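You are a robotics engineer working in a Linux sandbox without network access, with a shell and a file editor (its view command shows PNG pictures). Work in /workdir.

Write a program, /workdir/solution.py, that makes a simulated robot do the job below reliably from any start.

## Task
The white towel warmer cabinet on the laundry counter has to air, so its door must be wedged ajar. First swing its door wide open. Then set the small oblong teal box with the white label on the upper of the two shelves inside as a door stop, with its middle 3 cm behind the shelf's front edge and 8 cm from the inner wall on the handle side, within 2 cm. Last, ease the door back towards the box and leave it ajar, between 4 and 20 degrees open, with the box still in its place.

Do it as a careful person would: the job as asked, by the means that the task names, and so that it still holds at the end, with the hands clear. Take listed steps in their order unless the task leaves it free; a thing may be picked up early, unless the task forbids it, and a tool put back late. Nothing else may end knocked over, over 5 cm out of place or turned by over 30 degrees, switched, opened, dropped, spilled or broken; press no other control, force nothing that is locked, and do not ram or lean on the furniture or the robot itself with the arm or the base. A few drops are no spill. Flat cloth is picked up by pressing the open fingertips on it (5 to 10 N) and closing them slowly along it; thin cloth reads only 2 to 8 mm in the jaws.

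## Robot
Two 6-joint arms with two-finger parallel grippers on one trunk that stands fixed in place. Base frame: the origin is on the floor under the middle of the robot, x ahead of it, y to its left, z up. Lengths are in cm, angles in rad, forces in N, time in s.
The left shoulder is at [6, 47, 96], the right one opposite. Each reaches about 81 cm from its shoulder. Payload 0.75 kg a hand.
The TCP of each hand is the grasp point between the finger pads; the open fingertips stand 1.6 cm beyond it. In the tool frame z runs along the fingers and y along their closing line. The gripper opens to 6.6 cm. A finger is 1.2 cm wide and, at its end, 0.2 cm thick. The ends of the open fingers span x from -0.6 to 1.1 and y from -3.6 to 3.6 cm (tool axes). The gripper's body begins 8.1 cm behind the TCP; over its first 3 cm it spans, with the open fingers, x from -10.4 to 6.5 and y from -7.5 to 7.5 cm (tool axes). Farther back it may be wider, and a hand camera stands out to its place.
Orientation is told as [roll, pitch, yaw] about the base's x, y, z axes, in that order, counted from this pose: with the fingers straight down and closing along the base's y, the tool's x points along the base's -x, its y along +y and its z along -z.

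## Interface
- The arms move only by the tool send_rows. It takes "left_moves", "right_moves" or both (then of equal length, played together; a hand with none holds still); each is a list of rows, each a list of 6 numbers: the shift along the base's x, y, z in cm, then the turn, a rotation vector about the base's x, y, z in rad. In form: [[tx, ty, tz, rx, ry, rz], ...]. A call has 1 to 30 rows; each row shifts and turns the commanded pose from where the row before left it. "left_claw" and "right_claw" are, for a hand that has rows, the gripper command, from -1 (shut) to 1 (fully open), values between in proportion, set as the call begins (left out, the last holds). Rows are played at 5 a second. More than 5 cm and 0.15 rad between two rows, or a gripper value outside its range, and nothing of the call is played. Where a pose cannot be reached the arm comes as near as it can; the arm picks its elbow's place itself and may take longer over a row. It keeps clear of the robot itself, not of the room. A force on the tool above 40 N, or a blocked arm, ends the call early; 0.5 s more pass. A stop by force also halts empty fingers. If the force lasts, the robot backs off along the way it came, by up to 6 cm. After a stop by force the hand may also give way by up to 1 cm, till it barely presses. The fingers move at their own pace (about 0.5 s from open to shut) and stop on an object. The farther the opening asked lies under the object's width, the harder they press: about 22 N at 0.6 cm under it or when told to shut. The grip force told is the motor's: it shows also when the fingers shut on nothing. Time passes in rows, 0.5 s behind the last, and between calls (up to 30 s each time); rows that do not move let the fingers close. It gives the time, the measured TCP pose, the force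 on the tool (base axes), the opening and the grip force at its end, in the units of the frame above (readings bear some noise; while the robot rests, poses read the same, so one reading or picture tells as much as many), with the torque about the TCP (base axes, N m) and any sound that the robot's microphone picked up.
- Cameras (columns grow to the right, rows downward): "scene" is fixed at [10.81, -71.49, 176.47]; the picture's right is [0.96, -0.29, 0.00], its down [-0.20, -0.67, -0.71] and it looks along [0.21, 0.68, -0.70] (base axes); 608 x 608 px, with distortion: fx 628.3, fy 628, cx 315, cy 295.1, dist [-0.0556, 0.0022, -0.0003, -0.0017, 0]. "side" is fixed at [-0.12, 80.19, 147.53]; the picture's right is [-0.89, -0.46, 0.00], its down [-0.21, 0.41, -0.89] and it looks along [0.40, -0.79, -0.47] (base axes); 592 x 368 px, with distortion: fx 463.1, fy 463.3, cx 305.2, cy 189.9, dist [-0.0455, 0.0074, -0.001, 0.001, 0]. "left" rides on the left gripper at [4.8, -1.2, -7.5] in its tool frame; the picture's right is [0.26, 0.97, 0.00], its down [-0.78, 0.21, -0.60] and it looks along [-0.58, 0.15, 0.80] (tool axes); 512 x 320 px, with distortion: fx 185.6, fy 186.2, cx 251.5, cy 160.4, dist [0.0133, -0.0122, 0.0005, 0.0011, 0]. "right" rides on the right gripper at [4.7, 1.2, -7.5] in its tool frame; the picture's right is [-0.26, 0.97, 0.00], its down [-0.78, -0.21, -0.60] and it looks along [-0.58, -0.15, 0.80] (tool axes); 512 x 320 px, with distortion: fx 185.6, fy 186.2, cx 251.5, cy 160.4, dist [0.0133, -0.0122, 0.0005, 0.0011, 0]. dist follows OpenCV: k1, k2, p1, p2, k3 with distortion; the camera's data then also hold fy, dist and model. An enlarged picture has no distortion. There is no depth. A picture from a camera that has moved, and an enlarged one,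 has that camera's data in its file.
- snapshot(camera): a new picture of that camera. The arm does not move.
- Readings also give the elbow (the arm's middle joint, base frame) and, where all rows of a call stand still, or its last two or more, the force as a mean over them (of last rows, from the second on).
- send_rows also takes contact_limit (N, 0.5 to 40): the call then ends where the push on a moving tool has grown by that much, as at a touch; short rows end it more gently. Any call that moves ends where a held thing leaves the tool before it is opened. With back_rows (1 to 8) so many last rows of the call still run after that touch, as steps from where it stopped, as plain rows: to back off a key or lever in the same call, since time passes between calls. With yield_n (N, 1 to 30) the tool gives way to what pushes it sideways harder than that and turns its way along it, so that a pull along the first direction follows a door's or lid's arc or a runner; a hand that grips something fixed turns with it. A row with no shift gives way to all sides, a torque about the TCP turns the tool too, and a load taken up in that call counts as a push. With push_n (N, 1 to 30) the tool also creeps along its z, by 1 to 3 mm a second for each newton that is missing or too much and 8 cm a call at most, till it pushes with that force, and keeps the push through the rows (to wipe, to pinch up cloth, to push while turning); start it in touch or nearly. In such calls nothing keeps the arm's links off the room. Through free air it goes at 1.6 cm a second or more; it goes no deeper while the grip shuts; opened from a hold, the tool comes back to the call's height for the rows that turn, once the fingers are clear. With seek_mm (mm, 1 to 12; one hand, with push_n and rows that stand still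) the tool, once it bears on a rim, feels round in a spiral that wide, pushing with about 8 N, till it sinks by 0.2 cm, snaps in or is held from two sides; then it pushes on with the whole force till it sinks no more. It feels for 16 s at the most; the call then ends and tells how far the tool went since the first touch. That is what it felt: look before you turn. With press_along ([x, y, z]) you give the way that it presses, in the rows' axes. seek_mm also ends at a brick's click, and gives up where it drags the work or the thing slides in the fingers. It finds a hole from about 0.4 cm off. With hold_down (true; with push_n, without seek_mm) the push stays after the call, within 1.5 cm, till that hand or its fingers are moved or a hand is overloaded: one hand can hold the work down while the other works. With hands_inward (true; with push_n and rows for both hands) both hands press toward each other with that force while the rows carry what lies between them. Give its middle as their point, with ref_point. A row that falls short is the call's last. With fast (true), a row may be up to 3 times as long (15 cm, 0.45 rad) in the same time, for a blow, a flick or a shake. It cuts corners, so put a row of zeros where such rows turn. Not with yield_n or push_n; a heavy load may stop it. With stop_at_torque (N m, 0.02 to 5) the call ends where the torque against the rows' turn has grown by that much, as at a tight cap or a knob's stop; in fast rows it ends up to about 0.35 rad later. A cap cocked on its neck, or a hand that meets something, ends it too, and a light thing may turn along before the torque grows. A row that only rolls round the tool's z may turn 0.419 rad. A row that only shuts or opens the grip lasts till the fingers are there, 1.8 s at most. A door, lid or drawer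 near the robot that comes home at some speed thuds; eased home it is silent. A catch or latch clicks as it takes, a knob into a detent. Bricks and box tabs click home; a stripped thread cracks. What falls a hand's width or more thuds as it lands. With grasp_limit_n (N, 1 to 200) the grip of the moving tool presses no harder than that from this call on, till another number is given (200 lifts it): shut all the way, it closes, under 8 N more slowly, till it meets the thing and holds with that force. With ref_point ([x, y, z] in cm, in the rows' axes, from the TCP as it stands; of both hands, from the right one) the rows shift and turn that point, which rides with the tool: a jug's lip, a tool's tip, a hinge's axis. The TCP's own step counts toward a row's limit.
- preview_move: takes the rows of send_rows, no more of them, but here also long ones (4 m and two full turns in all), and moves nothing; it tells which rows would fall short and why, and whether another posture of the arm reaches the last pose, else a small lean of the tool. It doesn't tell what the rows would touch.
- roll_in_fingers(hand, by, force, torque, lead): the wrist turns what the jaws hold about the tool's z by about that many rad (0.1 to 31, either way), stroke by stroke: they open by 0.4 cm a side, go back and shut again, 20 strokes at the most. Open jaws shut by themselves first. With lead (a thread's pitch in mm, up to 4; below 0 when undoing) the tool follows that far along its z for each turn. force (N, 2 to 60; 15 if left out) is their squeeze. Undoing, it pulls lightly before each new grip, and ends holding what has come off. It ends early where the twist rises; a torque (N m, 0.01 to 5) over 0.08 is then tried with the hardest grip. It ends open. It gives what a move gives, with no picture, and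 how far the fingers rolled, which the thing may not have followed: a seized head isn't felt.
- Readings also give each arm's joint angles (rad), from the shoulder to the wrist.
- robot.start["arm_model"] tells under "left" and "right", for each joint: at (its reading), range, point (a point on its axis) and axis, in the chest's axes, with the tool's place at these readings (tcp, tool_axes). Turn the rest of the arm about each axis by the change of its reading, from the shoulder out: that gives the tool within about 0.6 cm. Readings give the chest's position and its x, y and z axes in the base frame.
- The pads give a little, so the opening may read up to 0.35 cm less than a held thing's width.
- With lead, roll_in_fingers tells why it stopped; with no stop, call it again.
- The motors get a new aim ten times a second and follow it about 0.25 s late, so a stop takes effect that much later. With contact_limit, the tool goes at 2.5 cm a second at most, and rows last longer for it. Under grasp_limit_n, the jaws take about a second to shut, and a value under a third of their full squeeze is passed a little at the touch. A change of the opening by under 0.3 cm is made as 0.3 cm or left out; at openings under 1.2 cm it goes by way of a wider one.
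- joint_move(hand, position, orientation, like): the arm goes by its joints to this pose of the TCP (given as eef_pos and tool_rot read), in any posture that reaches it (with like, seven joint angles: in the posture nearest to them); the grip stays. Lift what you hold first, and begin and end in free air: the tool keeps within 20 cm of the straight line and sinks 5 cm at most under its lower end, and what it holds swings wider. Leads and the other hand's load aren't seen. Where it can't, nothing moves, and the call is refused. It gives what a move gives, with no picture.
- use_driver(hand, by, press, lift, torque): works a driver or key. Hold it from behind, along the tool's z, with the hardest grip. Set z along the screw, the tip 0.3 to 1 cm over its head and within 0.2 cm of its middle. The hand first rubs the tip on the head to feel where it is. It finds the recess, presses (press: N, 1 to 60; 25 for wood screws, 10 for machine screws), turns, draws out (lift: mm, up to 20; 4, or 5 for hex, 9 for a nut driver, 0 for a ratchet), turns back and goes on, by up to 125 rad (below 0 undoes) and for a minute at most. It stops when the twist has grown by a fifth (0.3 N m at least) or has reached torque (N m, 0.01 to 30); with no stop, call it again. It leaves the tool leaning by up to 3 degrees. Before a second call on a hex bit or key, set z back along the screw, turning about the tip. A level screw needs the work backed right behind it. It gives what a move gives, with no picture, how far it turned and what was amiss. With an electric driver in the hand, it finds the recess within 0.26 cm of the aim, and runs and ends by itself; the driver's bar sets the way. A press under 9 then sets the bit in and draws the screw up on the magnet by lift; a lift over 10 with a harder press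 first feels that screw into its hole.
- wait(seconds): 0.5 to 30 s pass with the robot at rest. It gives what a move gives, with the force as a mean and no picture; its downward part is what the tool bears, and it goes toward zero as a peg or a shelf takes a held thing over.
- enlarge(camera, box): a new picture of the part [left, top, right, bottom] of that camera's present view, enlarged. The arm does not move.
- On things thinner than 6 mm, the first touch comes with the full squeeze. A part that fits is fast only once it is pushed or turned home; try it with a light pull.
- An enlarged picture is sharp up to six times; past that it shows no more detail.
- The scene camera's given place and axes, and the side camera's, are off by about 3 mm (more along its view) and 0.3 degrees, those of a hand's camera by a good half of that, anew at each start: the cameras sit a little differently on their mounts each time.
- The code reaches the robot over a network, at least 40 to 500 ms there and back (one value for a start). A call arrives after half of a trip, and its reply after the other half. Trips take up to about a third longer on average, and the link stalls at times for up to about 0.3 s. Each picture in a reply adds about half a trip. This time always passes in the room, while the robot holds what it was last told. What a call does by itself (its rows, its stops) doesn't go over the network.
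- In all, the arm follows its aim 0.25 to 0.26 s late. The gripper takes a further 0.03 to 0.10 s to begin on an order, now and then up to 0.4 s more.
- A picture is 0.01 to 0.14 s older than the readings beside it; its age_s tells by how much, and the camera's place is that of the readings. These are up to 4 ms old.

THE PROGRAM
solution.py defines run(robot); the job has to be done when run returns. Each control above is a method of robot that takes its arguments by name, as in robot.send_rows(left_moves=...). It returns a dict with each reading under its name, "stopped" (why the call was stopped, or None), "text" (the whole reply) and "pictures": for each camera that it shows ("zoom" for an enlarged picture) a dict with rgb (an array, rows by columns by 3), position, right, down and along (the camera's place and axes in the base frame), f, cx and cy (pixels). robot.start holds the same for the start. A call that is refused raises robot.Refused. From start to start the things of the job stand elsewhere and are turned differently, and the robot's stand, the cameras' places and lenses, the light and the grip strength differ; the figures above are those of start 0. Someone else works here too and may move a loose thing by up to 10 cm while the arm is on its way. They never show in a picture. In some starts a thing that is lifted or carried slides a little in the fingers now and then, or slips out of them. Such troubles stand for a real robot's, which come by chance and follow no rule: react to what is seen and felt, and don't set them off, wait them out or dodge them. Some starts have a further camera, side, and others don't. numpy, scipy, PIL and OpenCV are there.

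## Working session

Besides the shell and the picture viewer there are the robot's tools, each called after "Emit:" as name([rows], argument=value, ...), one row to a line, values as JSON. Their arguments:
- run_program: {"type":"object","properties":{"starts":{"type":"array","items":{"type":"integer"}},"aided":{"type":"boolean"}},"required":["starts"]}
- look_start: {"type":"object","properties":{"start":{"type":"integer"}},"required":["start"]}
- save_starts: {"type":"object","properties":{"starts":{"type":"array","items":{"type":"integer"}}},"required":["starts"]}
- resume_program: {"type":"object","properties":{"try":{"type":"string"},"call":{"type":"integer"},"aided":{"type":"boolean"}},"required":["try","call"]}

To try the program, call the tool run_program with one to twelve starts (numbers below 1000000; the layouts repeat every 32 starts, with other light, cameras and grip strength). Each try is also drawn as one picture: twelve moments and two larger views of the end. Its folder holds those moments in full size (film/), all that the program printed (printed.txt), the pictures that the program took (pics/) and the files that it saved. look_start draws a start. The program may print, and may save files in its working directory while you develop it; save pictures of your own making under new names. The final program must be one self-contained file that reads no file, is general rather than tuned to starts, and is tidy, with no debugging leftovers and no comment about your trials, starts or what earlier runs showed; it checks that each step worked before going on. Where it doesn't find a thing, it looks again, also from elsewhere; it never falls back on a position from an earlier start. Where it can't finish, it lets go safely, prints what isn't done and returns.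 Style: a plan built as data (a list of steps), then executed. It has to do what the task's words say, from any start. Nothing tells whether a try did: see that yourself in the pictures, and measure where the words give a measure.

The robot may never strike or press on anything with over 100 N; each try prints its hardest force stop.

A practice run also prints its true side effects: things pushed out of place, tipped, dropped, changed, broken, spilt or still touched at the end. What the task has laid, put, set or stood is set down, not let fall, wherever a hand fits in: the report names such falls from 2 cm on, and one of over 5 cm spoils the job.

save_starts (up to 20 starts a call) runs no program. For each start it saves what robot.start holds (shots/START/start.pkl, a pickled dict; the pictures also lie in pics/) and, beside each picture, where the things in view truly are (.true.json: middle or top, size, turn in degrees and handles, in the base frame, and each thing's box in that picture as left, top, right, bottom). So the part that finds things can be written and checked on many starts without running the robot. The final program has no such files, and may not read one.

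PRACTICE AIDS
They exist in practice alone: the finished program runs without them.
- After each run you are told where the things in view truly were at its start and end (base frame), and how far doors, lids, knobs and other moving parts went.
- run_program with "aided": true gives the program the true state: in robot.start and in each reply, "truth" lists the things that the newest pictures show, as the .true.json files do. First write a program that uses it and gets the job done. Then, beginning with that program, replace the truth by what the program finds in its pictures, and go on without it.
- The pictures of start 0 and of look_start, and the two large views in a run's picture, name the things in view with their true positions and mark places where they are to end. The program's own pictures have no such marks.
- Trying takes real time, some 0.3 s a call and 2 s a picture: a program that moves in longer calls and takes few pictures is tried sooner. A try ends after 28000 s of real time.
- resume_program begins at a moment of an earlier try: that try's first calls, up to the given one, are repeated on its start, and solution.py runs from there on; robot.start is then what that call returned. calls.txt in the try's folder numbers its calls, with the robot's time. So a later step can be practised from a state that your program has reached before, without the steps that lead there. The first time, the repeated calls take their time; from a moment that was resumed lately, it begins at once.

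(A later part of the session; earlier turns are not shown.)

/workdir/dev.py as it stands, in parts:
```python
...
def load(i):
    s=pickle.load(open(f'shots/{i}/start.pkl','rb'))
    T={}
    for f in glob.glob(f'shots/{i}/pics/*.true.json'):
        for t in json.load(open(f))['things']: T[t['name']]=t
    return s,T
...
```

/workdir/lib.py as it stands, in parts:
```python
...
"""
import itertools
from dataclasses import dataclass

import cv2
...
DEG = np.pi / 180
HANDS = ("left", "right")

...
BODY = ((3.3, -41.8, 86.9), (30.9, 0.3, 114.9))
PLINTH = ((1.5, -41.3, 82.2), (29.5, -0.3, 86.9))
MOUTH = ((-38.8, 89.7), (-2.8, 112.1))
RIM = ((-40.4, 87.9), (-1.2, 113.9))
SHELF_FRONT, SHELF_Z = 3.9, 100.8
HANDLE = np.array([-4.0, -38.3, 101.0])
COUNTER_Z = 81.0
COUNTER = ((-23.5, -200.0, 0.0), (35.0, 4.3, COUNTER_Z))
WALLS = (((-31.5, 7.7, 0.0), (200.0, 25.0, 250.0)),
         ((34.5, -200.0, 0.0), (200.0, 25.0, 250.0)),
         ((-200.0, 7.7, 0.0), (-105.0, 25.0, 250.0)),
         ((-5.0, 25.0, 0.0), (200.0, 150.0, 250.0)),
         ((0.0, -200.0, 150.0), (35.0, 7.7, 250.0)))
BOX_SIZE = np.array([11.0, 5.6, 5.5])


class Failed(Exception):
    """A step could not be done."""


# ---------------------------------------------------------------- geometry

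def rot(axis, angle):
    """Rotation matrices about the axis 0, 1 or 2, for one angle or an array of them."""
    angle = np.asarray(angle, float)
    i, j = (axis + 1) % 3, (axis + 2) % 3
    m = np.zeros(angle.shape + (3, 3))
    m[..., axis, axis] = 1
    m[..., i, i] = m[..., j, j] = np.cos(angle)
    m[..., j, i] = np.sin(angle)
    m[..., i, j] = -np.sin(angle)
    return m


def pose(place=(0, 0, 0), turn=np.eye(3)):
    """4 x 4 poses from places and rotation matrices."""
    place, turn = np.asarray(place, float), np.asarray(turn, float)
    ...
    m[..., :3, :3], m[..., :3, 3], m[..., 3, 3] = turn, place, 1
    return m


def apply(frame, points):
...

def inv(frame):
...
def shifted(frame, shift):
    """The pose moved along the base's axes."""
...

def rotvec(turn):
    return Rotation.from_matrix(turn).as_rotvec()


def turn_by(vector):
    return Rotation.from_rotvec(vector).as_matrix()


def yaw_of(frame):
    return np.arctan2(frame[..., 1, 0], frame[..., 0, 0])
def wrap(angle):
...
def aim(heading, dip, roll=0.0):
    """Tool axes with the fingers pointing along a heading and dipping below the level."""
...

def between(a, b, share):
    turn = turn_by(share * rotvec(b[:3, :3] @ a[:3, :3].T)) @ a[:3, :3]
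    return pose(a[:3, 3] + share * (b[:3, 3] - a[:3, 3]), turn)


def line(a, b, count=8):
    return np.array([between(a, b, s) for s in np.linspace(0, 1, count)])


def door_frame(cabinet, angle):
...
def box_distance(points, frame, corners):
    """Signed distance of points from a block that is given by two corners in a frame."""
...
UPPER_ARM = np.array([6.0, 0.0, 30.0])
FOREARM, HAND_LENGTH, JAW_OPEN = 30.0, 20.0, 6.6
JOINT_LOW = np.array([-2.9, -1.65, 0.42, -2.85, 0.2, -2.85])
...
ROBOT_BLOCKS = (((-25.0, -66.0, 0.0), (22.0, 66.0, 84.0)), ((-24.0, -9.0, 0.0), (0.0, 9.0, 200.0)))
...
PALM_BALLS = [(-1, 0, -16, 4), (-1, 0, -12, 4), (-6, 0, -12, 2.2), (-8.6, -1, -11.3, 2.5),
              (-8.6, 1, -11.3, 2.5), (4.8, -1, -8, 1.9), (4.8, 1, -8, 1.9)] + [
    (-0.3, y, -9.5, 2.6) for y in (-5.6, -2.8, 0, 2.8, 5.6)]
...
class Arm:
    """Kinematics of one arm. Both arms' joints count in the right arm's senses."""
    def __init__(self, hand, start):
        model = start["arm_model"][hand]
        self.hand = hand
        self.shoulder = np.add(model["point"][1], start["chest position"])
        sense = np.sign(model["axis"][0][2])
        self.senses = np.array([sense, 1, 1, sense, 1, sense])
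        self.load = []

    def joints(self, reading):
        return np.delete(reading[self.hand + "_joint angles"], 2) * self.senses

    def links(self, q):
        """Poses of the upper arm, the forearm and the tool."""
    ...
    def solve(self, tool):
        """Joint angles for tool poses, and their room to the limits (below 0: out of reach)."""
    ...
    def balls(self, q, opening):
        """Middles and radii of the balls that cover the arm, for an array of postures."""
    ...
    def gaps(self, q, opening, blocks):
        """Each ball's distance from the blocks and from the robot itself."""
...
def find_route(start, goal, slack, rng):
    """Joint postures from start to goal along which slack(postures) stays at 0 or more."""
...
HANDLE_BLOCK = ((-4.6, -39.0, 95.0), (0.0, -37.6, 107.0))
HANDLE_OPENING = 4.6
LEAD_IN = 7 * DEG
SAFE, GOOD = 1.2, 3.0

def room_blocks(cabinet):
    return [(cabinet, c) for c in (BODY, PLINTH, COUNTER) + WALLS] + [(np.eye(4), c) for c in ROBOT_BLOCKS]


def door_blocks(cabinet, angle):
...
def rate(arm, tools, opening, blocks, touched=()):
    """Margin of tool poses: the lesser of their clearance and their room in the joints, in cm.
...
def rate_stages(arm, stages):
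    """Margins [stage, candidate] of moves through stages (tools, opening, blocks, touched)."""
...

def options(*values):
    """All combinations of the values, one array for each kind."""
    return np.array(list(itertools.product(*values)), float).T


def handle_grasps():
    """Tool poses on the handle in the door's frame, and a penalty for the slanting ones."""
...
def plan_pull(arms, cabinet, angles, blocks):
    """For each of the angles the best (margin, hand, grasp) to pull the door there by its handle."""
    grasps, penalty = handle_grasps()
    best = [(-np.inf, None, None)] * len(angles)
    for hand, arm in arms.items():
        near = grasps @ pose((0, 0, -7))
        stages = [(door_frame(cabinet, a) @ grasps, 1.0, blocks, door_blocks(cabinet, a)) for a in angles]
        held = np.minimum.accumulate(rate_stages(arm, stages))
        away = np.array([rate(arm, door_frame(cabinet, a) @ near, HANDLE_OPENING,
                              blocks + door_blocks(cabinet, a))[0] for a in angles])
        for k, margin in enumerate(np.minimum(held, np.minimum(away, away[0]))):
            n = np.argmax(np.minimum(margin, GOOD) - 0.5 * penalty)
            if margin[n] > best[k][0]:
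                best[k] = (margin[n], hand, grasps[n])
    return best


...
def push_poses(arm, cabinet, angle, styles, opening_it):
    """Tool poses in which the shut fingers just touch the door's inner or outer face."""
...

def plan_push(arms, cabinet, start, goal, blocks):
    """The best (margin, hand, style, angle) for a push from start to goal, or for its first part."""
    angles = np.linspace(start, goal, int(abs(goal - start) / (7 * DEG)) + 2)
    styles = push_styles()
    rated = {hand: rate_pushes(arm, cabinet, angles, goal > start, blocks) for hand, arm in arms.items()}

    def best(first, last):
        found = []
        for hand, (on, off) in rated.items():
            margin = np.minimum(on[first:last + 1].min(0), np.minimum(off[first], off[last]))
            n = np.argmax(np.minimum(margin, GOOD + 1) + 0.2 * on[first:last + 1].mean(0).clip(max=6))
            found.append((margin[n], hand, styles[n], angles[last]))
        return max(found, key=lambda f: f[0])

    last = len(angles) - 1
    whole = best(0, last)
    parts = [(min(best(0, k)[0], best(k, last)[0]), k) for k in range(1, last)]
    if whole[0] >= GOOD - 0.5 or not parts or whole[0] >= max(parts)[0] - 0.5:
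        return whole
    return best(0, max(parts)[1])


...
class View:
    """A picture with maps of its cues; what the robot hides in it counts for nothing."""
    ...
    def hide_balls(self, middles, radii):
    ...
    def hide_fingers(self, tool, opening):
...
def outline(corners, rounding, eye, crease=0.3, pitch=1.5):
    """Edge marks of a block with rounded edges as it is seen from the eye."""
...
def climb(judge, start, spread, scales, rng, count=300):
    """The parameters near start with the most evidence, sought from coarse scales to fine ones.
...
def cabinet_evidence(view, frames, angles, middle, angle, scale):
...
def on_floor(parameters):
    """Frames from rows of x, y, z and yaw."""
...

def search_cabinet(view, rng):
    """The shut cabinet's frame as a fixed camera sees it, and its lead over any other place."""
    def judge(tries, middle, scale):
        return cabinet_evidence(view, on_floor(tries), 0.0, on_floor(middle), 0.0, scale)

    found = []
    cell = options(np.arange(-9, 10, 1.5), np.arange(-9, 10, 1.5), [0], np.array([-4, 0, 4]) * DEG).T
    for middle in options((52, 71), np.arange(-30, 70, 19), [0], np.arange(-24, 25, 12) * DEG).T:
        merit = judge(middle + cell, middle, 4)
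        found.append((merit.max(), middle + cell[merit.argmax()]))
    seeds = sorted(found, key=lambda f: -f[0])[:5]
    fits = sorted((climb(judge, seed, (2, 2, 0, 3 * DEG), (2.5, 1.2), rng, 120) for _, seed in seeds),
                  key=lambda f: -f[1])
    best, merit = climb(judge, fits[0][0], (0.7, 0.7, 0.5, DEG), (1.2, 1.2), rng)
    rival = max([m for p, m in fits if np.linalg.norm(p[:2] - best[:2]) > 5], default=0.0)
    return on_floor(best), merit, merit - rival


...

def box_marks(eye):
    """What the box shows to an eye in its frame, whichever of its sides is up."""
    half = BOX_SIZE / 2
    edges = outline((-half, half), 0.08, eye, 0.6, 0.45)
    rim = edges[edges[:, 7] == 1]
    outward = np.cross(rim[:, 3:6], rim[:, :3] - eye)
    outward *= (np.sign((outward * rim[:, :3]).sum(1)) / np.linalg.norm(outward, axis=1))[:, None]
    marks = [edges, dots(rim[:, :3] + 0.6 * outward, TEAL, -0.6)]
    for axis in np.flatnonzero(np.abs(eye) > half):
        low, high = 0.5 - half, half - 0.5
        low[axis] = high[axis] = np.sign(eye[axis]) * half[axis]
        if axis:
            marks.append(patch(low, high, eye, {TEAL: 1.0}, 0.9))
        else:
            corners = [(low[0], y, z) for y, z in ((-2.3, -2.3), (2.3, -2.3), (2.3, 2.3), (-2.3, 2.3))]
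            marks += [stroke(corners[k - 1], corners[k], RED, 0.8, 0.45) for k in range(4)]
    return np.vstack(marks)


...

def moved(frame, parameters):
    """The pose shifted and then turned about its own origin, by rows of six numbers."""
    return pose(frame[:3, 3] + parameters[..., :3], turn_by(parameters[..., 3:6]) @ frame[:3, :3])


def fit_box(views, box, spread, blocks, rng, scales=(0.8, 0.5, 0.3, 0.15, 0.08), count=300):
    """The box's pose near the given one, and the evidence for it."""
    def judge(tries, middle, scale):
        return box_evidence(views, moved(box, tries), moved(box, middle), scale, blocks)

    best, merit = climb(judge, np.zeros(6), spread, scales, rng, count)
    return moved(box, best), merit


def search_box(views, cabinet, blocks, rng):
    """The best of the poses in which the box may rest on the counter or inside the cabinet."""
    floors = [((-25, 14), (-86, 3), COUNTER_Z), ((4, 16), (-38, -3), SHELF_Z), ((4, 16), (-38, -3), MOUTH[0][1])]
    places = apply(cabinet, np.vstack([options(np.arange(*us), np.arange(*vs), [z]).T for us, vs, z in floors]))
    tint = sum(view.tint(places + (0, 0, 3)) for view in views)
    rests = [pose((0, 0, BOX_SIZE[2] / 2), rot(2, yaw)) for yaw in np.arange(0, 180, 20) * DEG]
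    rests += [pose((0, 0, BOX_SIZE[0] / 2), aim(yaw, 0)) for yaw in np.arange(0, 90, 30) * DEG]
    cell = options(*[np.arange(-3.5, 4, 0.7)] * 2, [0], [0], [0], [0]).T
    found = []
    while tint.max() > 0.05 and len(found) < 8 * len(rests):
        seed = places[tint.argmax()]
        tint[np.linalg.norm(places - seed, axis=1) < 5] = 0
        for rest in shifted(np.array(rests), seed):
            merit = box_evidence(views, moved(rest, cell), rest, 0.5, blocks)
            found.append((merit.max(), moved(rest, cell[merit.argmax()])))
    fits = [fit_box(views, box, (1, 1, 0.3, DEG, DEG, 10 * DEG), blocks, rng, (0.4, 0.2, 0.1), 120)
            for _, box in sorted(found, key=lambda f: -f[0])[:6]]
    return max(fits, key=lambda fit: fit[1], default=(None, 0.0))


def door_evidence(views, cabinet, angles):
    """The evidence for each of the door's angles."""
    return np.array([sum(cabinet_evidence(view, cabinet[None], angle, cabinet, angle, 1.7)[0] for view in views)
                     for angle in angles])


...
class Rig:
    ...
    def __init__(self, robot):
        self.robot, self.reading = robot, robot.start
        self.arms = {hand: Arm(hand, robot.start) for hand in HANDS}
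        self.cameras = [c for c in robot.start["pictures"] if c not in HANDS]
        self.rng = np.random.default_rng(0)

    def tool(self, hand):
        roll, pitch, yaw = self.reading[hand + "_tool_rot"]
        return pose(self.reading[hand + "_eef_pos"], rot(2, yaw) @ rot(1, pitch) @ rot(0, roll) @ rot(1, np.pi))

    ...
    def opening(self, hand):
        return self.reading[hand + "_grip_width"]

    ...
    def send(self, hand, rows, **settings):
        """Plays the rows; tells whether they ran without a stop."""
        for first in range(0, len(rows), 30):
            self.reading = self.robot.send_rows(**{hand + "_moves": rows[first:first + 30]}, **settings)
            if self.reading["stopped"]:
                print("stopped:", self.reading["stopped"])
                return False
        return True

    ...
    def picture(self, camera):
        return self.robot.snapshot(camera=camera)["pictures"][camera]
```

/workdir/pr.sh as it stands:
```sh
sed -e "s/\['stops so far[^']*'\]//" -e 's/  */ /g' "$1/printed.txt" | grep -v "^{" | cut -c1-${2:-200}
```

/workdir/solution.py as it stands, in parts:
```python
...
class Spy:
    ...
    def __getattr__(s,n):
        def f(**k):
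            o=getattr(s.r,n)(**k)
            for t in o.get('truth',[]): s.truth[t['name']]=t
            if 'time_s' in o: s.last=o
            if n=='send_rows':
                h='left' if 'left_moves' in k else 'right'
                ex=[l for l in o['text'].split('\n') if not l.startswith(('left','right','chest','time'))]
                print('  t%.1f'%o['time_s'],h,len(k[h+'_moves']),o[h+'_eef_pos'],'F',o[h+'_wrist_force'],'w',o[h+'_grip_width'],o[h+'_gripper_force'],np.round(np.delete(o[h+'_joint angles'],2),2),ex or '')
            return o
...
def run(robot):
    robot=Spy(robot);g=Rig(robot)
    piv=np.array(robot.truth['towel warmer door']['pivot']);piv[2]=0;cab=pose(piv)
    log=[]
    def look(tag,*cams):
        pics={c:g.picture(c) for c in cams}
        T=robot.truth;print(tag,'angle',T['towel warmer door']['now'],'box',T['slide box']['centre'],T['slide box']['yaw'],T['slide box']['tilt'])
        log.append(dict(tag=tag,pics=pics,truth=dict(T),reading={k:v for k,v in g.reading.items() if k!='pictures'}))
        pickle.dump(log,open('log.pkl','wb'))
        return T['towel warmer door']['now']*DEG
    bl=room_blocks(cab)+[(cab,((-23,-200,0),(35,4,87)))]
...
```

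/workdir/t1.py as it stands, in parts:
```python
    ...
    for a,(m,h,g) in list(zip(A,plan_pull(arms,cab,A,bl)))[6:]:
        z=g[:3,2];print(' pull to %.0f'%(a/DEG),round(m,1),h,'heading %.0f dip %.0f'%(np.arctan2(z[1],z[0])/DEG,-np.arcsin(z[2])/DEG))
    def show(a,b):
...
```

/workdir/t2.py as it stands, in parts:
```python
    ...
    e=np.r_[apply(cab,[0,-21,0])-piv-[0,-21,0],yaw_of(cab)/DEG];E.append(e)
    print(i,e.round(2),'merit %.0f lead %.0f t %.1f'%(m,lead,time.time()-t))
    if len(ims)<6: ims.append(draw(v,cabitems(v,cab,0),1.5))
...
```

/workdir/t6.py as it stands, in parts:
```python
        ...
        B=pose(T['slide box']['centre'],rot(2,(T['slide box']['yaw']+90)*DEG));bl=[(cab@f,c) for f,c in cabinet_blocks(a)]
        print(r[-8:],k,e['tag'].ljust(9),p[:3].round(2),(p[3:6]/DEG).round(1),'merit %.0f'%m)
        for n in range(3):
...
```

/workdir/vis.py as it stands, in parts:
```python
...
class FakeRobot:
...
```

```bash
cd /workdir && python3 - <<'E'
s=open('src/a_head.py').read()
s=s.replace("SHELF_FRONT, SHELF_Z = 3.9, 100.8\n","SHELF_FRONT, SHELF_Z = 3.9, 100.8\nSHELF = ((SHELF_FRONT, MOUTH[0][0], SHELF_Z - 1.2), (28.0, MOUTH[1][0], SHELF_Z))\n")
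s=s.replace('''BOX_SIZE = np.array([11.0, 5.6, 5.5])


class Failed(Exception):
    """A step could not be done."""

''','''BOX_SIZE = np.array([11.0, 5.6, 5.5])
BOX = (-BOX_SIZE / 2, BOX_SIZE / 2)

# What the task asks for: the box's middle in the cabinet's frame, and the door's angles.
BOX_GOAL = np.array([SHELF_FRONT + 3.0, MOUTH[0][0] + 8.0, SHELF_Z + BOX_SIZE[2] / 2])
WIDE, AJAR = 96 * DEG, 11 * DEG

''')
s=s.replace("import itertools\nfrom dataclasses import dataclass\n","import itertools\nfrom collections import namedtuple\n")
open('src/a_head.py','w').write(s)

s=open('src/b_geom.py').read()
s=s.replace('''def rotvec(turn):''','''def backed(tool, distance):
    """The tool's pose drawn back along its fingers."""
    return tool @ pose((0, 0, -distance))


def moved(frame, parameters):
    """The pose shifted and then turned about its own origin, by rows of six numbers."""
    return pose(frame[:3, 3] + parameters[..., :3], turn_by(parameters[..., 3:6]) @ frame[:3, :3])


def change(a, b):
    """The six numbers that move pose a to pose b."""
    return np.concatenate([b[..., :3, 3] - a[..., :3, 3],
                           rotvec(b[..., :3, :3] @ np.swapaxes(a[..., :3, :3], -1, -2))], -1)


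def rotvec(turn):''')
s=s.replace('''def between(a, b, share):
    turn = turn_by(share * rotvec(b[:3, :3] @ a[:3, :3].T)) @ a[:3, :3]
    return pose(a[:3, 3] + share * (b[:3, 3] - a[:3, 3]), turn)


def line(a, b, count=8):
    return np.array([between(a, b, s) for s in np.linspace(0, 1, count)])
''','''def line(a, b, count):
    return moved(a, np.outer(np.linspace(0, 1, count), change(a, b)))
''')
s=s.replace('''def rotvec(turn):
    return Rotation.from_matrix(turn).as_rotvec()


def turn_by(vector):
    return Rotation.from_rotvec(vector).as_matrix()


''','')
s=s.replace("turn_by(parameters[..., 3:6]) @ frame[:3, :3])","turn @ frame[:3, :3])").replace('''by rows of six numbers."""
''','''by rows of six numbers."""
    turn = Rotation.from_rotvec(parameters[..., 3:6]).as_matrix()
''')
s=s.replace('''    return np.concatenate([b[..., :3, 3] - a[..., :3, 3],
                           rotvec(b[..., :3, :3] @ np.swapaxes(a[..., :3, :3], -1, -2))], -1)''','''    turn = Rotation.from_matrix(b[..., :3, :3] @ np.swapaxes(a[..., :3, :3], -1, -2))
    return np.concatenate([b[..., :3, 3] - a[..., :3, 3], turn.as_rotvec()], -1)''')
s=s.replace('''def rot(axis, angle):''','''def options(*values):
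    """All combinations of the values, one array for each kind."""
    return np.array(list(itertools.product(*values)), float).T


def rot(axis, angle):''')
open('src/b_geom.py','w').write(s)

s=open('src/c_arm.py').read()
s=s.replace('''        self.shoulder = np.add(model["point"][1], start["chest position"])
''','''        self.mount = self.shoulder = np.add(model["point"][1], start["chest position"])
''')
s=s.replace('''        self.load = []

    def joints(self, reading):
        return np.delete(reading[self.hand + "_joint angles"], 2) * self.senses
''','''        self.offsets, self.sightings, self.load = np.zeros(6), [], []

    def joints(self, reading):
        return np.delete(reading[self.hand + "_joint angles"], 2) * self.senses + self.offsets

    def calibrate(self, q, tool, weight):
        """Learns how the joints lie off their readings, from where the tool was seen to be at q."""
        self.sightings = [(r, t, 0.85 * w) for r, t, w in self.sightings] + [(q - self.offsets, tool, weight)]
        reads, tools, weights = map(np.array, zip(*self.sightings))
        likely = np.r_[np.array([1.5, 1, 1.2, 4, 2.5, 2.5]) * DEG, 0.5, 0.5, 0.5]

        def misfit(x):
            model = shifted(self.links(reads + x[:6])[2], self.mount + x[6:] - self.shoulder)
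            return np.r_[(change(model, tools) * np.outer(weights, [4, 4, 4, 130, 130, 130])).ravel(), x / likely]

        x = least_squares(misfit, np.zeros(9), x_scale=likely, loss="soft_l1").x
        self.offsets, self.shoulder = x[:6], self.mount + x[6:]
''')
open('src/c_arm.py','w').write(s)

s=open('src/d_plan.py').read()
s=s.replace('''def options(*values):
    """All combinations of the values, one array for each kind."""
    return np.array(list(itertools.product(*values)), float).T


''','')
s=s.replace("HANDLE_OPENING = 4.6\n","").replace("HANDLE_OPENING","JAW_OPEN").replace("grasps @ pose((0, 0, -7))","backed(grasps, 7)")
s=s.replace('''def room_blocks(cabinet):
    return [(cabinet, c) for c in (BODY, PLINTH, COUNTER) + WALLS] + [(np.eye(4), c) for c in ROBOT_BLOCKS]
''','''def room_blocks(cabinet, solids=(BODY, COUNTER)):
    """What the arms keep clear of, as (frame, corners)."""
    return [(cabinet, c) for c in (*solids, PLINTH, *WALLS)] + [(np.eye(4), c) for c in ROBOT_BLOCKS]
''')
s=s.replace('''LEAD_IN =''','''CLUTTER = (COUNTER[0], (*COUNTER[1][:2], COUNTER_Z + 6))
CASING = ((BODY[0], (BODY[1][0], MOUTH[0][0], BODY[1][2])), ((BODY[0][0], MOUTH[1][0], BODY[0][2]), BODY[1]),
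          ((*BODY[0][:2], MOUTH[1][1]), BODY[1]))
SILL = (BODY[0], (*BODY[1][:2], MOUTH[0][1]))
LEAD_IN =''')
s+='''def plan_rest(arm, q, blocks, wanted):
    """A folded tool pose near the posture q that keeps the wanted distance from the blocks, or the most."""
    postures = options(np.arange(-120, 121, 15) * DEG, (-1.0, -0.65, -0.3), (1.0, 1.4, 1.8, 2.2),
                       [0], (1.2, 1.8), [0]).T
    postures = postures[arm.room(postures) > 0.05]
    gap = np.minimum(arm.gaps(postures, JAW_OPEN, blocks).min(1), wanted)
    return arm.links(postures[np.argmax(gap - 0.7 * np.linalg.norm(postures - q, axis=1))])[2]


def plan_look(arms, cabinet, place, dip, blocks):
    """The best (margin, hand, tool) to look towards the cabinet's front from about a place."""
    heading, up, ahead = options(np.arange(-30, 31, 15) * DEG, (0, 3), (-3, 0, 3))
    tools = cabinet @ pose(place + np.stack([ahead, 0 * up, up], 1), aim(heading, dip))
    penalty = np.abs(heading) + 0.03 * (np.abs(ahead) + up)
    margins = {hand: np.minimum(rate(arm, tools, JAW_OPEN, blocks)[0], GOOD) - penalty for hand, arm in arms.items()}
    hand = max(margins, key=lambda h: margins[h].max())
    return margins[hand].max(), hand, tools[margins[hand].argmax()]


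def box_grasps():
    """Tool poses on the box in its frame, and a penalty for the less handy ones."""
    along, dip = options((-3.0, -2.2, 0.0, 2.2), np.array([25, 30, 35, 40, 45, 60, 75, 90, 105, 120]) * DEG)
    grasps = pose(np.outer(along, (1, 0, 0)) + (0, 0, 0.6), aim(0, dip))
    palm = np.array(PALM_BALLS)
    free = (box_distance(apply(grasps, palm[:, :3]), np.eye(4), BOX) - palm[:, 3]).min(1) > 1.5
    return grasps[free], (0.03 * np.abs(along) + 0.3 * np.abs(dip - 35 * DEG))[free]


def way_out(cabinet, box):
    """The shifts that take the box from where it rests into free air."""
    depth, _, height = apply(inv(cabinet), box[:3, 3])
    if height < MOUTH[0][1]:
        return [np.array([0, 0, 4.0])]
    return [np.array([0, 0, 1.8]), cabinet[:3, :3] @ (-6.5 - depth, 0, 1.8)]


def rate_handling(arm, cabinet, angle, box, grasps):
    """Margins for taking the box from a pose, or for leaving it there, with each of the grasps."""
    tools = box @ grasps
    blocks = room_blocks(cabinet, CASING) + door_blocks(cabinet, angle)
    floors = [(cabinet, c) for c in (COUNTER, SILL, SHELF)]
    stages = [backed(tools, 9), tools] + [shifted(tools, shift) for shift in way_out(cabinet, box)]
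    return rate_stages(arm, [(stage, JAW_OPEN, blocks, floors) for stage in stages]).min(0)


def resting_poses(cabinet, on_shelf):
    """Box poses at the goal, or on the counter for a new grasp; the straight ones first."""
    places = [BOX_GOAL] if on_shelf else [(-14, y, COUNTER_Z + BOX_SIZE[2] / 2) for y in (-44, -36, -28)]
    return [cabinet @ pose(place, rot(2, (yaw + flip) * DEG))
            for yaw in (0, -10, 10) for place in places for flip in (0, 180)]


def plan_set_down(arm, cabinet, angle, grasps, on_shelf):
    """For each grasp the best margin for leaving the box on the shelf or the counter, and the box's pose."""
    boxes = np.array(resting_poses(cabinet, on_shelf))
    margins = np.array([rate_handling(arm, cabinet, angle, box, grasps) for box in boxes])
    best = np.argmax(np.minimum(margins, 2.0) - 0.3 * np.linspace(0, 1, len(boxes))[:, None], 0)
    return margins[best, np.arange(len(grasps))], boxes[best]


def plan_pick(arms, cabinet, angle, box):
    """The best (margin, hand, box, grasp), with the box's frame turned to suit the grasp.

    A grasp that also serves on the shelf comes first, then one that can lay the box down better.
    """
    grasps, penalty = box_grasps()
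    turns = [pose(turn=rot(2, flip) @ rot(0, roll)) for flip, roll in options((0, np.pi), np.arange(4) * np.pi / 2).T]
    for on_shelf in (True, False):
        found = []
        for hand, arm in arms.items():
            leaving = plan_set_down(arm, cabinet, angle, grasps, on_shelf)[0]
            for turn in turns:
                margin = np.minimum(rate_handling(arm, cabinet, angle, box @ turn, grasps), leaving)
                merit = np.minimum(margin, 2.2) - penalty
                found.append((merit.max(), margin[merit.argmax()], hand, box @ turn, grasps[merit.argmax()]))
        best = max(found, key=lambda f: f[0])[1:]
        if best[0] >= SAFE:
            break
    return best


'''
open('src/d_plan.py','w').write(s)

s=open('src/e_see.py').read()
a=s.index("def search_cabinet");b=s.index("def box_marks")
s=s[:a]+'''def cabinet_judge(views):
    return lambda tries, middle, scale: sum(
        cabinet_evidence(view, on_floor(tries), 0.0, on_floor(middle), 0.0, scale) for view in views)


def search_cabinet(views, rng):
    """The shut cabinet's x, y, z and yaw, the evidence for them and its lead over any other place."""
    judge, found = cabinet_judge(views), []
    cell = options(np.arange(-9, 10, 1.5), np.arange(-9, 10, 1.5), [0], np.array([-4, 0, 4]) * DEG).T
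    for middle in options((52, 71), np.arange(-30, 70, 19), [0], np.arange(-24, 25, 12) * DEG).T:
        merit = judge(middle + cell, middle, 4)
        found.append((merit.max(), middle + cell[merit.argmax()]))
    fits = [climb(judge, seed, (2, 2, 0, 3 * DEG), (2.5, 1.7), rng, 120)
            for _, seed in sorted(found, key=lambda f: -f[0])[:5]]
    best, merit = max(fits, key=lambda fit: fit[1])
    rival = max([m for p, m in fits if np.linalg.norm(p[:2] - best[:2]) > 5], default=0.0)
    return best, merit, merit - rival


def fit_tool(view, tool, cabinet, angle, doubt, rng):
    """The tool's true pose as the cabinet in its camera shows it, and the evidence for that."""
    def judge(tries, middle, scale):
        return cabinet_evidence(view, tool @ inv(moved(tool, tries)) @ cabinet, tries[:, 6],
                                tool @ inv(moved(tool, middle)) @ cabinet, middle[6], scale)

    spread = [doubt] * 3 + [3 * DEG * doubt] * 3 + [0.7 * DEG * (angle > DEG)]
    best, merit = max((climb(judge, np.r_[np.zeros(6), angle], spread, scales, rng)
                       for scales in ((9, 6, 4, 2.5, 1.7), (6, 4, 2.5, 1.7), (4, 2.5, 1.7))), key=lambda fit: fit[1])
    return moved(tool, best), merit


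def fit_door(views, cabinet, expected):
    """The door's angle, and by how much its evidence stands out; the expected angle has a head start."""
    def evidence(angles):
        return np.array([sum(cabinet_evidence(view, cabinet[None], a, cabinet, a, 1.7)[0] for view in views)
                         - min(((a - expected) / (3 * DEG)) ** 2, 14) for a in angles])

    angles = np.arange(0, 106, 1.5) * DEG
    merit = evidence(angles)
    near = (angles[merit.argmax()] + np.arange(-1, 1.1, 0.5) * DEG).clip(0)
    fine = evidence(near)
    angle = near[fine.argmax()]
    return angle, fine.max() - merit[np.abs(angles - angle) > 8 * DEG].max()


'''+s[b:]
a=s.index("def moved(");b=s.index("def fit_box")
s=s[:a]+s[b:]
s=s[:s.index("def door_evidence")]
s=s.replace("edges = outline((-half, half), 0.08, eye, 0.6, 0.45)","edges = outline((0.04 - half, half - 0.04), 0.15, eye, 0.6, 0.45)")
open('src/e_see.py','w').write(s)
E
cat > src/f_rig.py <<'E'
# ---------------------------------------------------------------- moving the arms

class Rig:
    """The robot's controls in terms of true tool poses, with the newest readings."""

    def __init__(self, robot):
        self.robot, self.reading = robot, robot.start
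        self.arms = {hand: Arm(hand, robot.start) for hand in HANDS}
        self.trims = {camera: np.eye(4) for camera in robot.start["pictures"] if camera not in HANDS}
        self.rng = np.random.default_rng(0)
        self.stopped = False

    def joints(self, hand):
        return self.arms[hand].joints(self.reading)

    def tool(self, hand):
        return self.arms[hand].links(self.joints(hand))[2]

    def opening(self, hand):
        return self.reading[hand + "_grip_width"]

    def view(self, camera):
        """A new picture, with its camera put where it has been found to be."""
        self.reading = self.robot.snapshot(camera=camera)
        view = View(self.reading["pictures"][camera])
        if camera in HANDS:
            roll, pitch, yaw = self.reading[camera + "_tool_rot"]
            read = pose(self.reading[camera + "_eef_pos"], rot(2, yaw) @ rot(1, pitch) @ rot(0, roll) @ rot(1, np.pi))
            view.frame = self.tool(camera) @ inv(read) @ view.frame
            view.hide_fingers(self.tool(camera), self.opening(camera))
        else:
            view.frame = self.trims[camera] @ view.frame
        for hand in set(HANDS) - {camera}:
            middles, radii = self.arms[hand].balls(self.joints(hand), self.opening(hand))
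            view.hide_balls(middles[0], radii)
        return view

    def fixed_views(self):
        return [self.view(camera) for camera in self.trims]

    def send(self, hand, rows, **settings):
        """Plays the rows; tells whether they ran without a stop."""
        for first in range(0, len(rows), 30):
            self.reading = self.robot.send_rows(**{hand + "_moves": rows[first:first + 30].tolist()}, **settings)
            self.stopped = bool(self.reading["stopped"])
            if self.stopped:
                break
        return not self.stopped

    def grip(self, hand, opening, force=200):
        """Opens or shuts the fingers; gives the opening that they reach."""
        if abs(self.opening(hand) - opening) > 0.15:
            self.send(hand, np.zeros((6, 6)), grasp_limit_n=force, **{hand + "_claw": 2 * opening / JAW_OPEN - 1})
        return self.opening(hand)

    def follow(self, hand, tools, step):
        """Moves through the poses by step cm a row; tells whether the hand got to the last."""
        arm = self.arms[hand]
        way = np.vstack([line(a, b, 5)[1:] for a, b in zip([self.tool(hand), *tools], tools)])
        postures = np.vstack([self.joints(hand), arm.solve(way)[0]])
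        reads = arm.links(postures - arm.offsets)[2]
        moves = change(reads[:-1], reads[1:])
        costs = np.max([np.linalg.norm(moves[:, :3], axis=1) / step, np.linalg.norm(moves[:, 3:], axis=1) / (0.04 * step),
                        np.abs(wrap(np.diff(postures, axis=0))).max(1) / 0.16], 0) + 1e-6
        along = np.r_[0, np.cumsum(costs)]
        marks = np.linspace(0, along[-1], int(along[-1]) + 2)
        parts = np.minimum(np.searchsorted(along, marks, "right"), len(costs)) - 1
        aims = np.array([moved(reads[i], moves[i] * (at - along[i]) / costs[i]) for i, at in zip(parts, marks)])
        return self.send(hand, change(aims[:-1], aims[1:])) and self.miss(hand, tools[-1]) < 3.0

    def miss(self, hand, target):
        """How far the hand is from a pose, with a turn of 10 degrees counted as about 2 cm."""
        gap = change(self.tool(hand), target)
        return max(np.linalg.norm(gap[:3]), 12 * np.linalg.norm(gap[3:]))

    def settle(self, hand, target, within=0.3, rounds=4):
        """Takes out what the soft joints have left between the hand and the pose."""
        for _ in range(rounds):
            if self.miss(hand, target) < within or not self.follow(hand, [target], 1.0):
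                break
        return self.miss(hand, target) < 1.2

    def travel(self, hand, target, blocks, step=2.5):
        """Moves through free air, round the blocks and the other arm; tells whether the hand got there."""
        arm, other = self.arms[hand], OTHER[hand]
        blocks = blocks + self.arms[other].blocks(self.joints(other))
        for _ in range(3):
            ends = np.array([self.joints(hand), arm.solve(target)[0]])
            opening = self.opening(hand)
            end_gaps, end_room = arm.gaps(ends, opening, blocks), np.minimum(arm.room(ends), 0)

            def slack(q):
                far = np.linalg.norm(q[:, None] - ends, axis=-1)
                needed = np.minimum((end_gaps - 0.4 + 5 * np.maximum(far - 0.1, 0)[..., None]).min(1), 4.0)
                room = np.minimum((end_room - 0.02 + 0.3 * far).min(1), 0)
                return np.minimum((arm.gaps(q, opening, blocks) - needed).min(1), arm.room(q) - room)

            way = line(self.tool(hand), target, 40)
            postures = arm.solve(way)[0]
            jumps = np.abs(np.diff(np.vstack([ends[0], postures]), axis=0)).max()
            if jumps > 0.25 or slack(postures).min() < 0:
                route = find_route(*ends, slack, self.rng)
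                if route is None:
                    return False
                way = arm.links(np.vstack([np.linspace(a, b, int(np.abs(b - a).max() / 0.03) + 2)[1:]
                                           for a, b in zip(route, route[1:])]))[2]
            if self.follow(hand, way, step):
                return True
            if self.stopped:
                break
        return False


E
sed -i 's/^HANDS = ("left", "right")/HANDS = ("left", "right")\nOTHER = {"left": "right", "right": "left"}/' src/a_head.py
cat > src/g_job.py <<'E'
# ---------------------------------------------------------------- the steps

BOX_GRIP_N = 16
SEEN, SURE = 35, 70


class Job:
    """What is known of the things, and the steps. Each step tells whether it was seen to work."""

    def __init__(self, robot):
        self.rig = Rig(robot)
        self.arms, self.rng = self.rig.arms, self.rig.rng
        self.cabinet, self.angle, self.door_lead = None, 0.0, 0.0
        self.box, self.hand, self.grasp = None, None, None
        self.tolerance = 1.0

    def blocks(self, counter=CLUTTER):
        return room_blocks(self.cabinet, (BODY, counter)) + door_blocks(self.cabinet, self.angle)

    def screens(self):
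        """What may hide the box from a camera."""
        return room_blocks(self.cabinet, (*CASING, SILL)) + door_blocks(self.cabinet, self.angle)[:1]

    def look(self, hand):
        """A view from the hand. The cabinet in it tells where the hand truly is."""
        arm, q, view = self.arms[hand], self.rig.joints(hand), self.rig.view(hand)
        tool = self.rig.tool(hand)
        seen, merit = fit_tool(view, tool, self.cabinet, self.angle, 0.55 if arm.sightings else 1.1, self.rng)
        if merit > 50:
            arm.calibrate(self.rig.joints(hand), seen, min(merit / 100, 1.2))
            view.frame = self.rig.tool(hand) @ inv(tool) @ view.frame
        return view

    def look_at_door(self, expected):
        views = self.rig.fixed_views()
        self.angle, self.door_lead = fit_door(views, self.cabinet, expected)
        return views

    def rest(self, hand, keep_off=(), wanted=8.0):
        """Folds the arm away from the blocks in keep_off."""
        arm, other = self.arms[hand], OTHER[hand]
        blocks = self.blocks() + list(keep_off) + self.arms[other].blocks(self.rig.joints(other))
        return self.rig.travel(hand, plan_rest(arm, self.rig.joints(hand), blocks, wanted), self.blocks())

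    def make_way(self, hand, tools, goal=None):
        """Gets the other arm clear of these poses of the hand, and of the door's sweep to a goal."""
        arm, other = self.arms[hand], OTHER[hand]
        busy = [block for q in arm.solve(np.array(tools))[0] for block in arm.blocks(q)]
        if goal is not None:
            busy += [block for a in np.linspace(self.angle, goal, 14) for block in door_blocks(self.cabinet, a)]
        return self.arms[other].gaps(self.rig.joints(other), JAW_OPEN, busy).min() > 5 or self.rest(other, busy)

    def find_cabinet(self):
        """Finds the cabinet and trims the fixed cameras to it; else draws the hands in for a new look."""
        views = self.rig.fixed_views()
        place, merit, lead = search_cabinet(views, self.rng)
        if merit < SURE or lead < 25:
            place, merit, lead = search_cabinet(views + [self.rig.view(hand) for hand in HANDS], self.rng)
        if merit < SURE or lead < 25:
            for hand, arm in self.arms.items():
                self.rig.follow(hand, [arm.links(self.rig.joints(hand) + (0, -0.15, 0.1, 0, 0, 0))[2]], 1.5)
            return False
        self.cabinet = on_floor(place)
        for camera, view in zip(self.rig.trims, views):
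            own = climb(cabinet_judge([view]), place, (0.7, 0.7, 0.5, 0.7 * DEG), (1.7, 1.2), self.rng)[0]
            self.rig.trims[camera] = self.cabinet @ inv(on_floor(own))
        return True

    def take_handle(self, hand, target):
        """Comes up to the handle, looking on the way, and grips it."""
        rig = self.rig
        rig.grip(hand, JAW_OPEN)
        stations = np.array([backed(target, d) for d in (18, 12, 7)])
        stations = stations[rate(self.arms[hand], stations, JAW_OPEN, self.blocks())[0] > 0]
        if not len(stations) or not rig.travel(hand, stations[0], self.blocks()):
            return False
        for station in [*stations[1:], backed(target, 3.5)]:
            self.look(hand)
            if not rig.follow(hand, [station], 1.5):
                return False
        return (rig.follow(hand, [target], 1.0) and rig.settle(hand, target)
                and 0.4 < rig.grip(hand, 0.0) < 1.8)

    def pull_door(self, limit):
        """Pulls the door by its handle towards an angle, as far as one grasp allows."""
        rig, start = self.rig, self.angle
        angles = np.linspace(start, limit, int((limit - start) / (5 * DEG)) + 2)
        plans = plan_pull(self.arms, self.cabinet, angles, room_blocks(self.cabinet, (BODY, CLUTTER)))
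        reach = max(range(1, len(angles)), key=lambda k: min(plans[k][0], GOOD - 0.2) + 0.4 * angles[k])
        margin, hand, grasp = plans[reach]
        way = door_frame(self.cabinet, angles[:reach + 1]) @ grasp
        if margin < SAFE or not self.make_way(hand, [backed(way[0], 15), *way[::3]], angles[reach]):
            return
        expected = start
        if self.take_handle(hand, way[0]):
            grasp = inv(door_frame(self.cabinet, start)) @ rig.tool(hand)
            handle = inv(grasp) @ np.r_[HANDLE, 1]
            for end, step in ((min(start + 8 * DEG, angles[reach]), 0.5), (angles[reach], 1.2)):
                grasp = inv(door_frame(self.cabinet, expected)) @ rig.tool(hand)
                went = rig.follow(hand, door_frame(self.cabinet, np.linspace(expected, end, 9)[1:]) @ grasp, step)
                x, y = (inv(self.cabinet) @ rig.tool(hand) @ handle)[:2]
                expected = wrap(np.arctan2(HANDLE[1], HANDLE[0]) - np.arctan2(y, x))
                if not went or rig.opening(hand) < 0.4:
                    break
        rig.grip(hand, JAW_OPEN)
        if box_distance(rig.tool(hand)[:3, 3], *door_blocks(self.cabinet, expected)[1]) < 4:
            rig.follow(hand, [backed(rig.tool(hand), 7)], 1.2)
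        self.look_at_door(expected)

    def push_door(self, goal):
        """Pushes the door with the shut fingers towards an angle, as far as one hand reaches."""
        rig, start, opening_it = self.rig, self.angle, goal > self.angle
        margin, hand, style, end = plan_push(self.arms, self.cabinet, start, goal,
                                             room_blocks(self.cabinet, (BODY, CLUTTER)))
        onward = 1 if opening_it else -1

        def way(*angles):
            return [push_poses(self.arms[hand], self.cabinet, a, style[None], opening_it)[0] for a in angles]

        waiting, felt = start - onward * LEAD_IN, end - onward * 3 * DEG
        if margin < SAFE / 2 or not self.make_way(hand, way(*np.linspace(waiting, end, 6)), end):
            return
        rig.grip(hand, 0.0)
        if not rig.travel(hand, *way(waiting), self.blocks()):
            self.look_at_door(start)
            return
        went = rig.follow(hand, way(*np.linspace(waiting, felt, 20)[1:]), 0.9)
        sweep = np.linspace(waiting, end + onward * LEAD_IN, 120)
        felt = sweep[np.argmin([rig.miss(hand, tool) for tool in way(*sweep)])]
        self.look_at_door(max(felt, start) if opening_it else min(felt, start))
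        rest = np.clip(onward * (end - self.angle), 0, 8 * DEG) * onward
        if went and end == goal and rig.follow(hand, way(*np.linspace(felt, felt + rest, 4)[1:]), 0.6):
            felt, self.angle = felt + rest, self.angle + rest
        rig.follow(hand, way(*np.linspace(felt, felt - onward * LEAD_IN, 4)[1:]), 1.2)
        self.look_at_door(self.angle)

    def unlatch(self):
        if self.angle < 30 * DEG:
            self.pull_door(60 * DEG)
        return self.angle > 22 * DEG

    def swing_wide(self):
        if self.angle < WIDE - 3.5 * DEG:
            self.push_door(WIDE)
        return self.angle >= WIDE - 3.5 * DEG

    def look_from(self, place, dip):
        """A hand's view from about a place in the cabinet's frame, or None if no hand gets there."""
        margin, hand, tool = plan_look(self.arms, self.cabinet, place, dip, self.blocks())
        self.rig.grip(hand, JAW_OPEN)
        if margin > 0 and self.make_way(hand, [tool]) and self.rig.travel(hand, tool, self.blocks()):
            return self.look(hand)
        return None

    def look_at_shelf(self):
        return self.look_from(BOX_GOAL + (-23, 0, 6), 38 * DEG)

    def find_box(self):
        """Looks with the fixed cameras, then with a hand from one place after another."""
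        surveys = [((-24, y, 104), 68 * DEG) for y in (-42, -22, -62)] + [((-18, -28, 108), 45 * DEG)]
        for survey in [None] + surveys:
            views = [self.look_from(*survey)] if survey else []
            if None not in views:
                views += self.look_at_door(self.angle)
                self.box, merit = search_box(views, self.cabinet, self.screens(), self.rng)
                if merit > SURE:
                    return True
        return False

    def track_box(self, hand):
        """Looks whether the box still is where it was, and places it better."""
        box, merit = fit_box([self.look(hand)], self.box, (1, 1, 0.5, 2 * DEG, 2 * DEG, 4 * DEG),
                             self.screens(), self.rng)
        if merit > SEEN:
            self.box = box
        return merit > SEEN

    def come_round_box(self, hand, grasp):
        """Brings the open fingers round the box, looking before each move."""
        rig = self.rig
        entry = next(d for d in np.arange(3, 9, 0.25)
                     if box_distance(apply(grasp, (0.25, 0, 1.6 - d)), np.eye(4), BOX) > 1.5)
        for distance in (entry + 3, entry, entry, entry, entry):
            if not self.track_box(hand):
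                return False
            off = change(grasp, inv(self.box) @ backed(rig.tool(hand), -entry))
            if abs(off[1]) < 0.22 and np.abs(off[:3]).max() < 0.7 and np.abs(off[3:]).max() < 3 * DEG:
                break
            if not rig.follow(hand, [backed(self.box @ grasp, distance)], 1.0):
                return False
        if not (rig.follow(hand, [backed(self.box @ grasp, entry / 2)], 0.6)
                and rig.follow(hand, [self.box @ grasp], 0.6) and self.track_box(hand)):
            return False
        off = change(grasp, inv(self.box) @ rig.tool(hand))
        return abs(off[1]) < 0.8 and np.abs(off[:3]).max() < 1.5

    def check_grasp(self):
        """Feels and looks whether the hand still has the box, and how it lies between the fingers."""
        rig, hand = self.rig, self.hand
        view = rig.view(hand)
        if abs(rig.opening(hand) - BOX_SIZE[1]) > 0.9:
            self.arms[hand].load, self.hand = [], None
            return False
        view.frame = inv(rig.tool(hand)) @ view.frame
        held, merit = max((fit_box([view], inv(self.grasp), (far, 0.1, far, DEG, 7 * DEG * far, DEG), [], self.rng)
                           for far in (0.5, 1.0, 2.0)), key=lambda fit: fit[1])
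        if merit > 15:
            self.grasp = inv(held)
        self.arms[hand].load = [(*p, 3.6) for p in apply(inv(self.grasp), [(x, 0, 0) for x in (-3, 0, 3)])]
        return True

    def pick_box(self):
        rig = self.rig
        margin, hand, self.box, grasp = plan_pick(self.arms, self.cabinet, self.angle, self.box)
        stations = np.array([backed(self.box @ grasp, d) for d in (14, 11, 9)])
        blocks = self.blocks(COUNTER) + [(self.box, BOX)]
        if margin < SAFE / 2 or not self.make_way(hand, [stations[0], self.box @ grasp]):
            return False
        rig.grip(hand, JAW_OPEN)
        station = stations[np.argmax(np.minimum(rate(self.arms[hand], stations, JAW_OPEN, blocks)[0], 2))]
        if not rig.travel(hand, station, blocks):
            return False
        if not (self.come_round_box(hand, grasp) and abs(rig.grip(hand, 0.0, BOX_GRIP_N) - BOX_SIZE[1]) < 0.6):
            rig.grip(hand, JAW_OPEN)
            rig.follow(hand, [station], 1.2)
            return False
        self.hand, self.grasp = hand, inv(self.box) @ rig.tool(hand)
        self.check_grasp()
        tool = rig.tool(hand)
        rig.follow(hand, [shifted(tool, shift) for shift in way_out(self.cabinet, self.box)], 1.0)
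        return self.hand is not None and self.check_grasp()

    def set_down(self, on_shelf):
        """Sets the held box down at the goal or on the counter, lets go and draws the hand back."""
        rig, hand = self.rig, self.hand

        def plan():
            margins, boxes = plan_set_down(self.arms[hand], self.cabinet, self.angle, self.grasp[None], on_shelf)
            return boxes[0] if margins[0] > SAFE / 2 else None

        box = plan()
        if box is None:
            return False
        *near, far = way_out(self.cabinet, box)
        if not (self.make_way(hand, [box @ self.grasp, shifted(box, far) @ self.grasp])
                and rig.travel(hand, shifted(box, far) @ self.grasp, self.blocks(COUNTER), 2.0)):
            self.check_grasp()
            return False
        box = plan() if self.check_grasp() else None
        if box is None or not rig.settle(hand, shifted(box, far) @ self.grasp, 0.6):
            return False
        for shift in near + [(0, 0, 0.9)]:
            went = rig.follow(hand, [shifted(box, shift) @ self.grasp], 1.0)
            if not self.check_grasp():
                return False
            if not (went and rig.settle(hand, shifted(box, shift) @ self.grasp, 0.4, 2)):
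                rig.follow(hand, [shifted(box, far) @ self.grasp], 1.0)
                return False
        rig.settle(hand, shifted(box, (0, 0, -0.3)) @ self.grasp, 0.45, 2)
        self.box = rig.tool(hand) @ inv(self.grasp)
        self.let_go()
        return True

    def let_go(self):
        self.rig.grip(self.hand, JAW_OPEN)
        self.rig.follow(self.hand, [backed(self.rig.tool(self.hand), 9)], 0.8)
        self.arms[self.hand].load, self.hand = [], None

    def place_box(self):
        """Sets the box on the shelf; if this grasp won't do for that, lays it down for a new one."""
        if self.set_down(True):
            return True
        if self.hand:
            self.put_away()
        return False

    def put_away(self):
        """Frees the hand of the box without letting it fall."""
        if not self.set_down(False) and self.hand:
            self.rig.send(self.hand, np.tile([0, 0, -0.5, 0, 0, 0], (60, 1)), contact_limit=20)
            self.let_go()

    def check_box(self):
        view = self.look_at_shelf()
        if view is None:
            return False
        self.box, merit = fit_box([view], self.box, (1, 1, 0.5, 2 * DEG, 2 * DEG, 6 * DEG), self.screens(), self.rng)
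        seen = inv(self.cabinet) @ self.box
        off, allowed, self.tolerance = seen[:3, 3] - BOX_GOAL, self.tolerance, 1.6
        return merit > SEEN and np.linalg.norm(off[:2]) < allowed and abs(off[2]) < 1.2 and abs(seen[0, 0]) > 0.85

    def is_ajar(self):
        return abs(self.angle - AJAR) < 5 * DEG

    def ease_door(self):
        self.look_at_door(self.angle)
        for _ in range(2):
            if not self.is_ajar():
                self.push_door(AJAR) if self.angle > AJAR else self.pull_door(AJAR)
        return self.is_ajar()

    def clear_hands(self):
        """Takes the hands away from the cabinet and looks at the door once more."""
        for hand, arm in self.arms.items():
            things = [(self.cabinet, BODY)] + door_blocks(self.cabinet, self.angle)
            if arm.gaps(self.rig.joints(hand), JAW_OPEN, things).min() < 10 and not self.rest(hand, wanted=14):
                return False
            self.rig.grip(hand, JAW_OPEN)
        self.look_at_door(self.angle)
        return self.is_ajar()

    def give_up(self):
        if self.hand:
            self.put_away()
        if self.cabinet is not None:
            self.clear_hands()


# ---------------------------------------------------------------- the plan

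Step = namedtuple("Step", "name act tries back")  # A step that fails sends the plan back by so many steps.

PLAN = [
    Step("find the cabinet", Job.find_cabinet, 3, 0),
    Step("pull the door open by its handle", Job.unlatch, 4, 0),
    Step("swing the door wide open", Job.swing_wide, 5, 1),
    Step("look at the shelf", Job.look_at_shelf, 2, 0),
    Step("find the box", Job.find_box, 2, 0),
    Step("pick up the box", Job.pick_box, 8, 1),
    Step("set the box on the upper shelf", Job.place_box, 6, 2),
    Step("check the box's place", Job.check_box, 4, 3),
    Step("ease the door back until it is ajar", Job.ease_door, 3, 0),
    Step("clear the hands", Job.clear_hands, 3, 1),
]


def run(robot):
    job, index, failures = Job(robot), 0, [0] * len(PLAN)
    while index < len(PLAN):
        step = PLAN[index]
        try:
            worked = bool(step.act(job))
        except robot.Refused as refusal:
            print("refused:", refusal)
            worked = False
        print("done:" if worked else "did not work:", step.name)
        failures[index] += not worked
        if failures[index] == step.tries:
            job.give_up()
            print("NOT DONE:", "; ".join(step.name for step in PLAN[index:]))
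            return
        index += 1 if worked else -step.back
E
cat > src/x_dev.py <<'E'


import pickle,time
np.set_printoptions(suppress=True,linewidth=220)
class Spy:
    def __init__(s,r): s.r=r; s.start=r.start; s.Refused=r.Refused; s.truth={t['name']:t for t in r.start.get('truth',[])};s.n=0;s.log=[];s.last=r.start
    def __getattr__(s,n):
        def f(**k):
            o=getattr(s.r,n)(**k);s.n+=1
            for t in o.get('truth',[]): s.truth[t['name']]=t
            if n=='send_rows':
                h='left' if 'left_moves' in k else 'right'
                ex=[l for l in o['text'].split('\n') if not l.startswith(('left','right','chest','time','stops so far'))]
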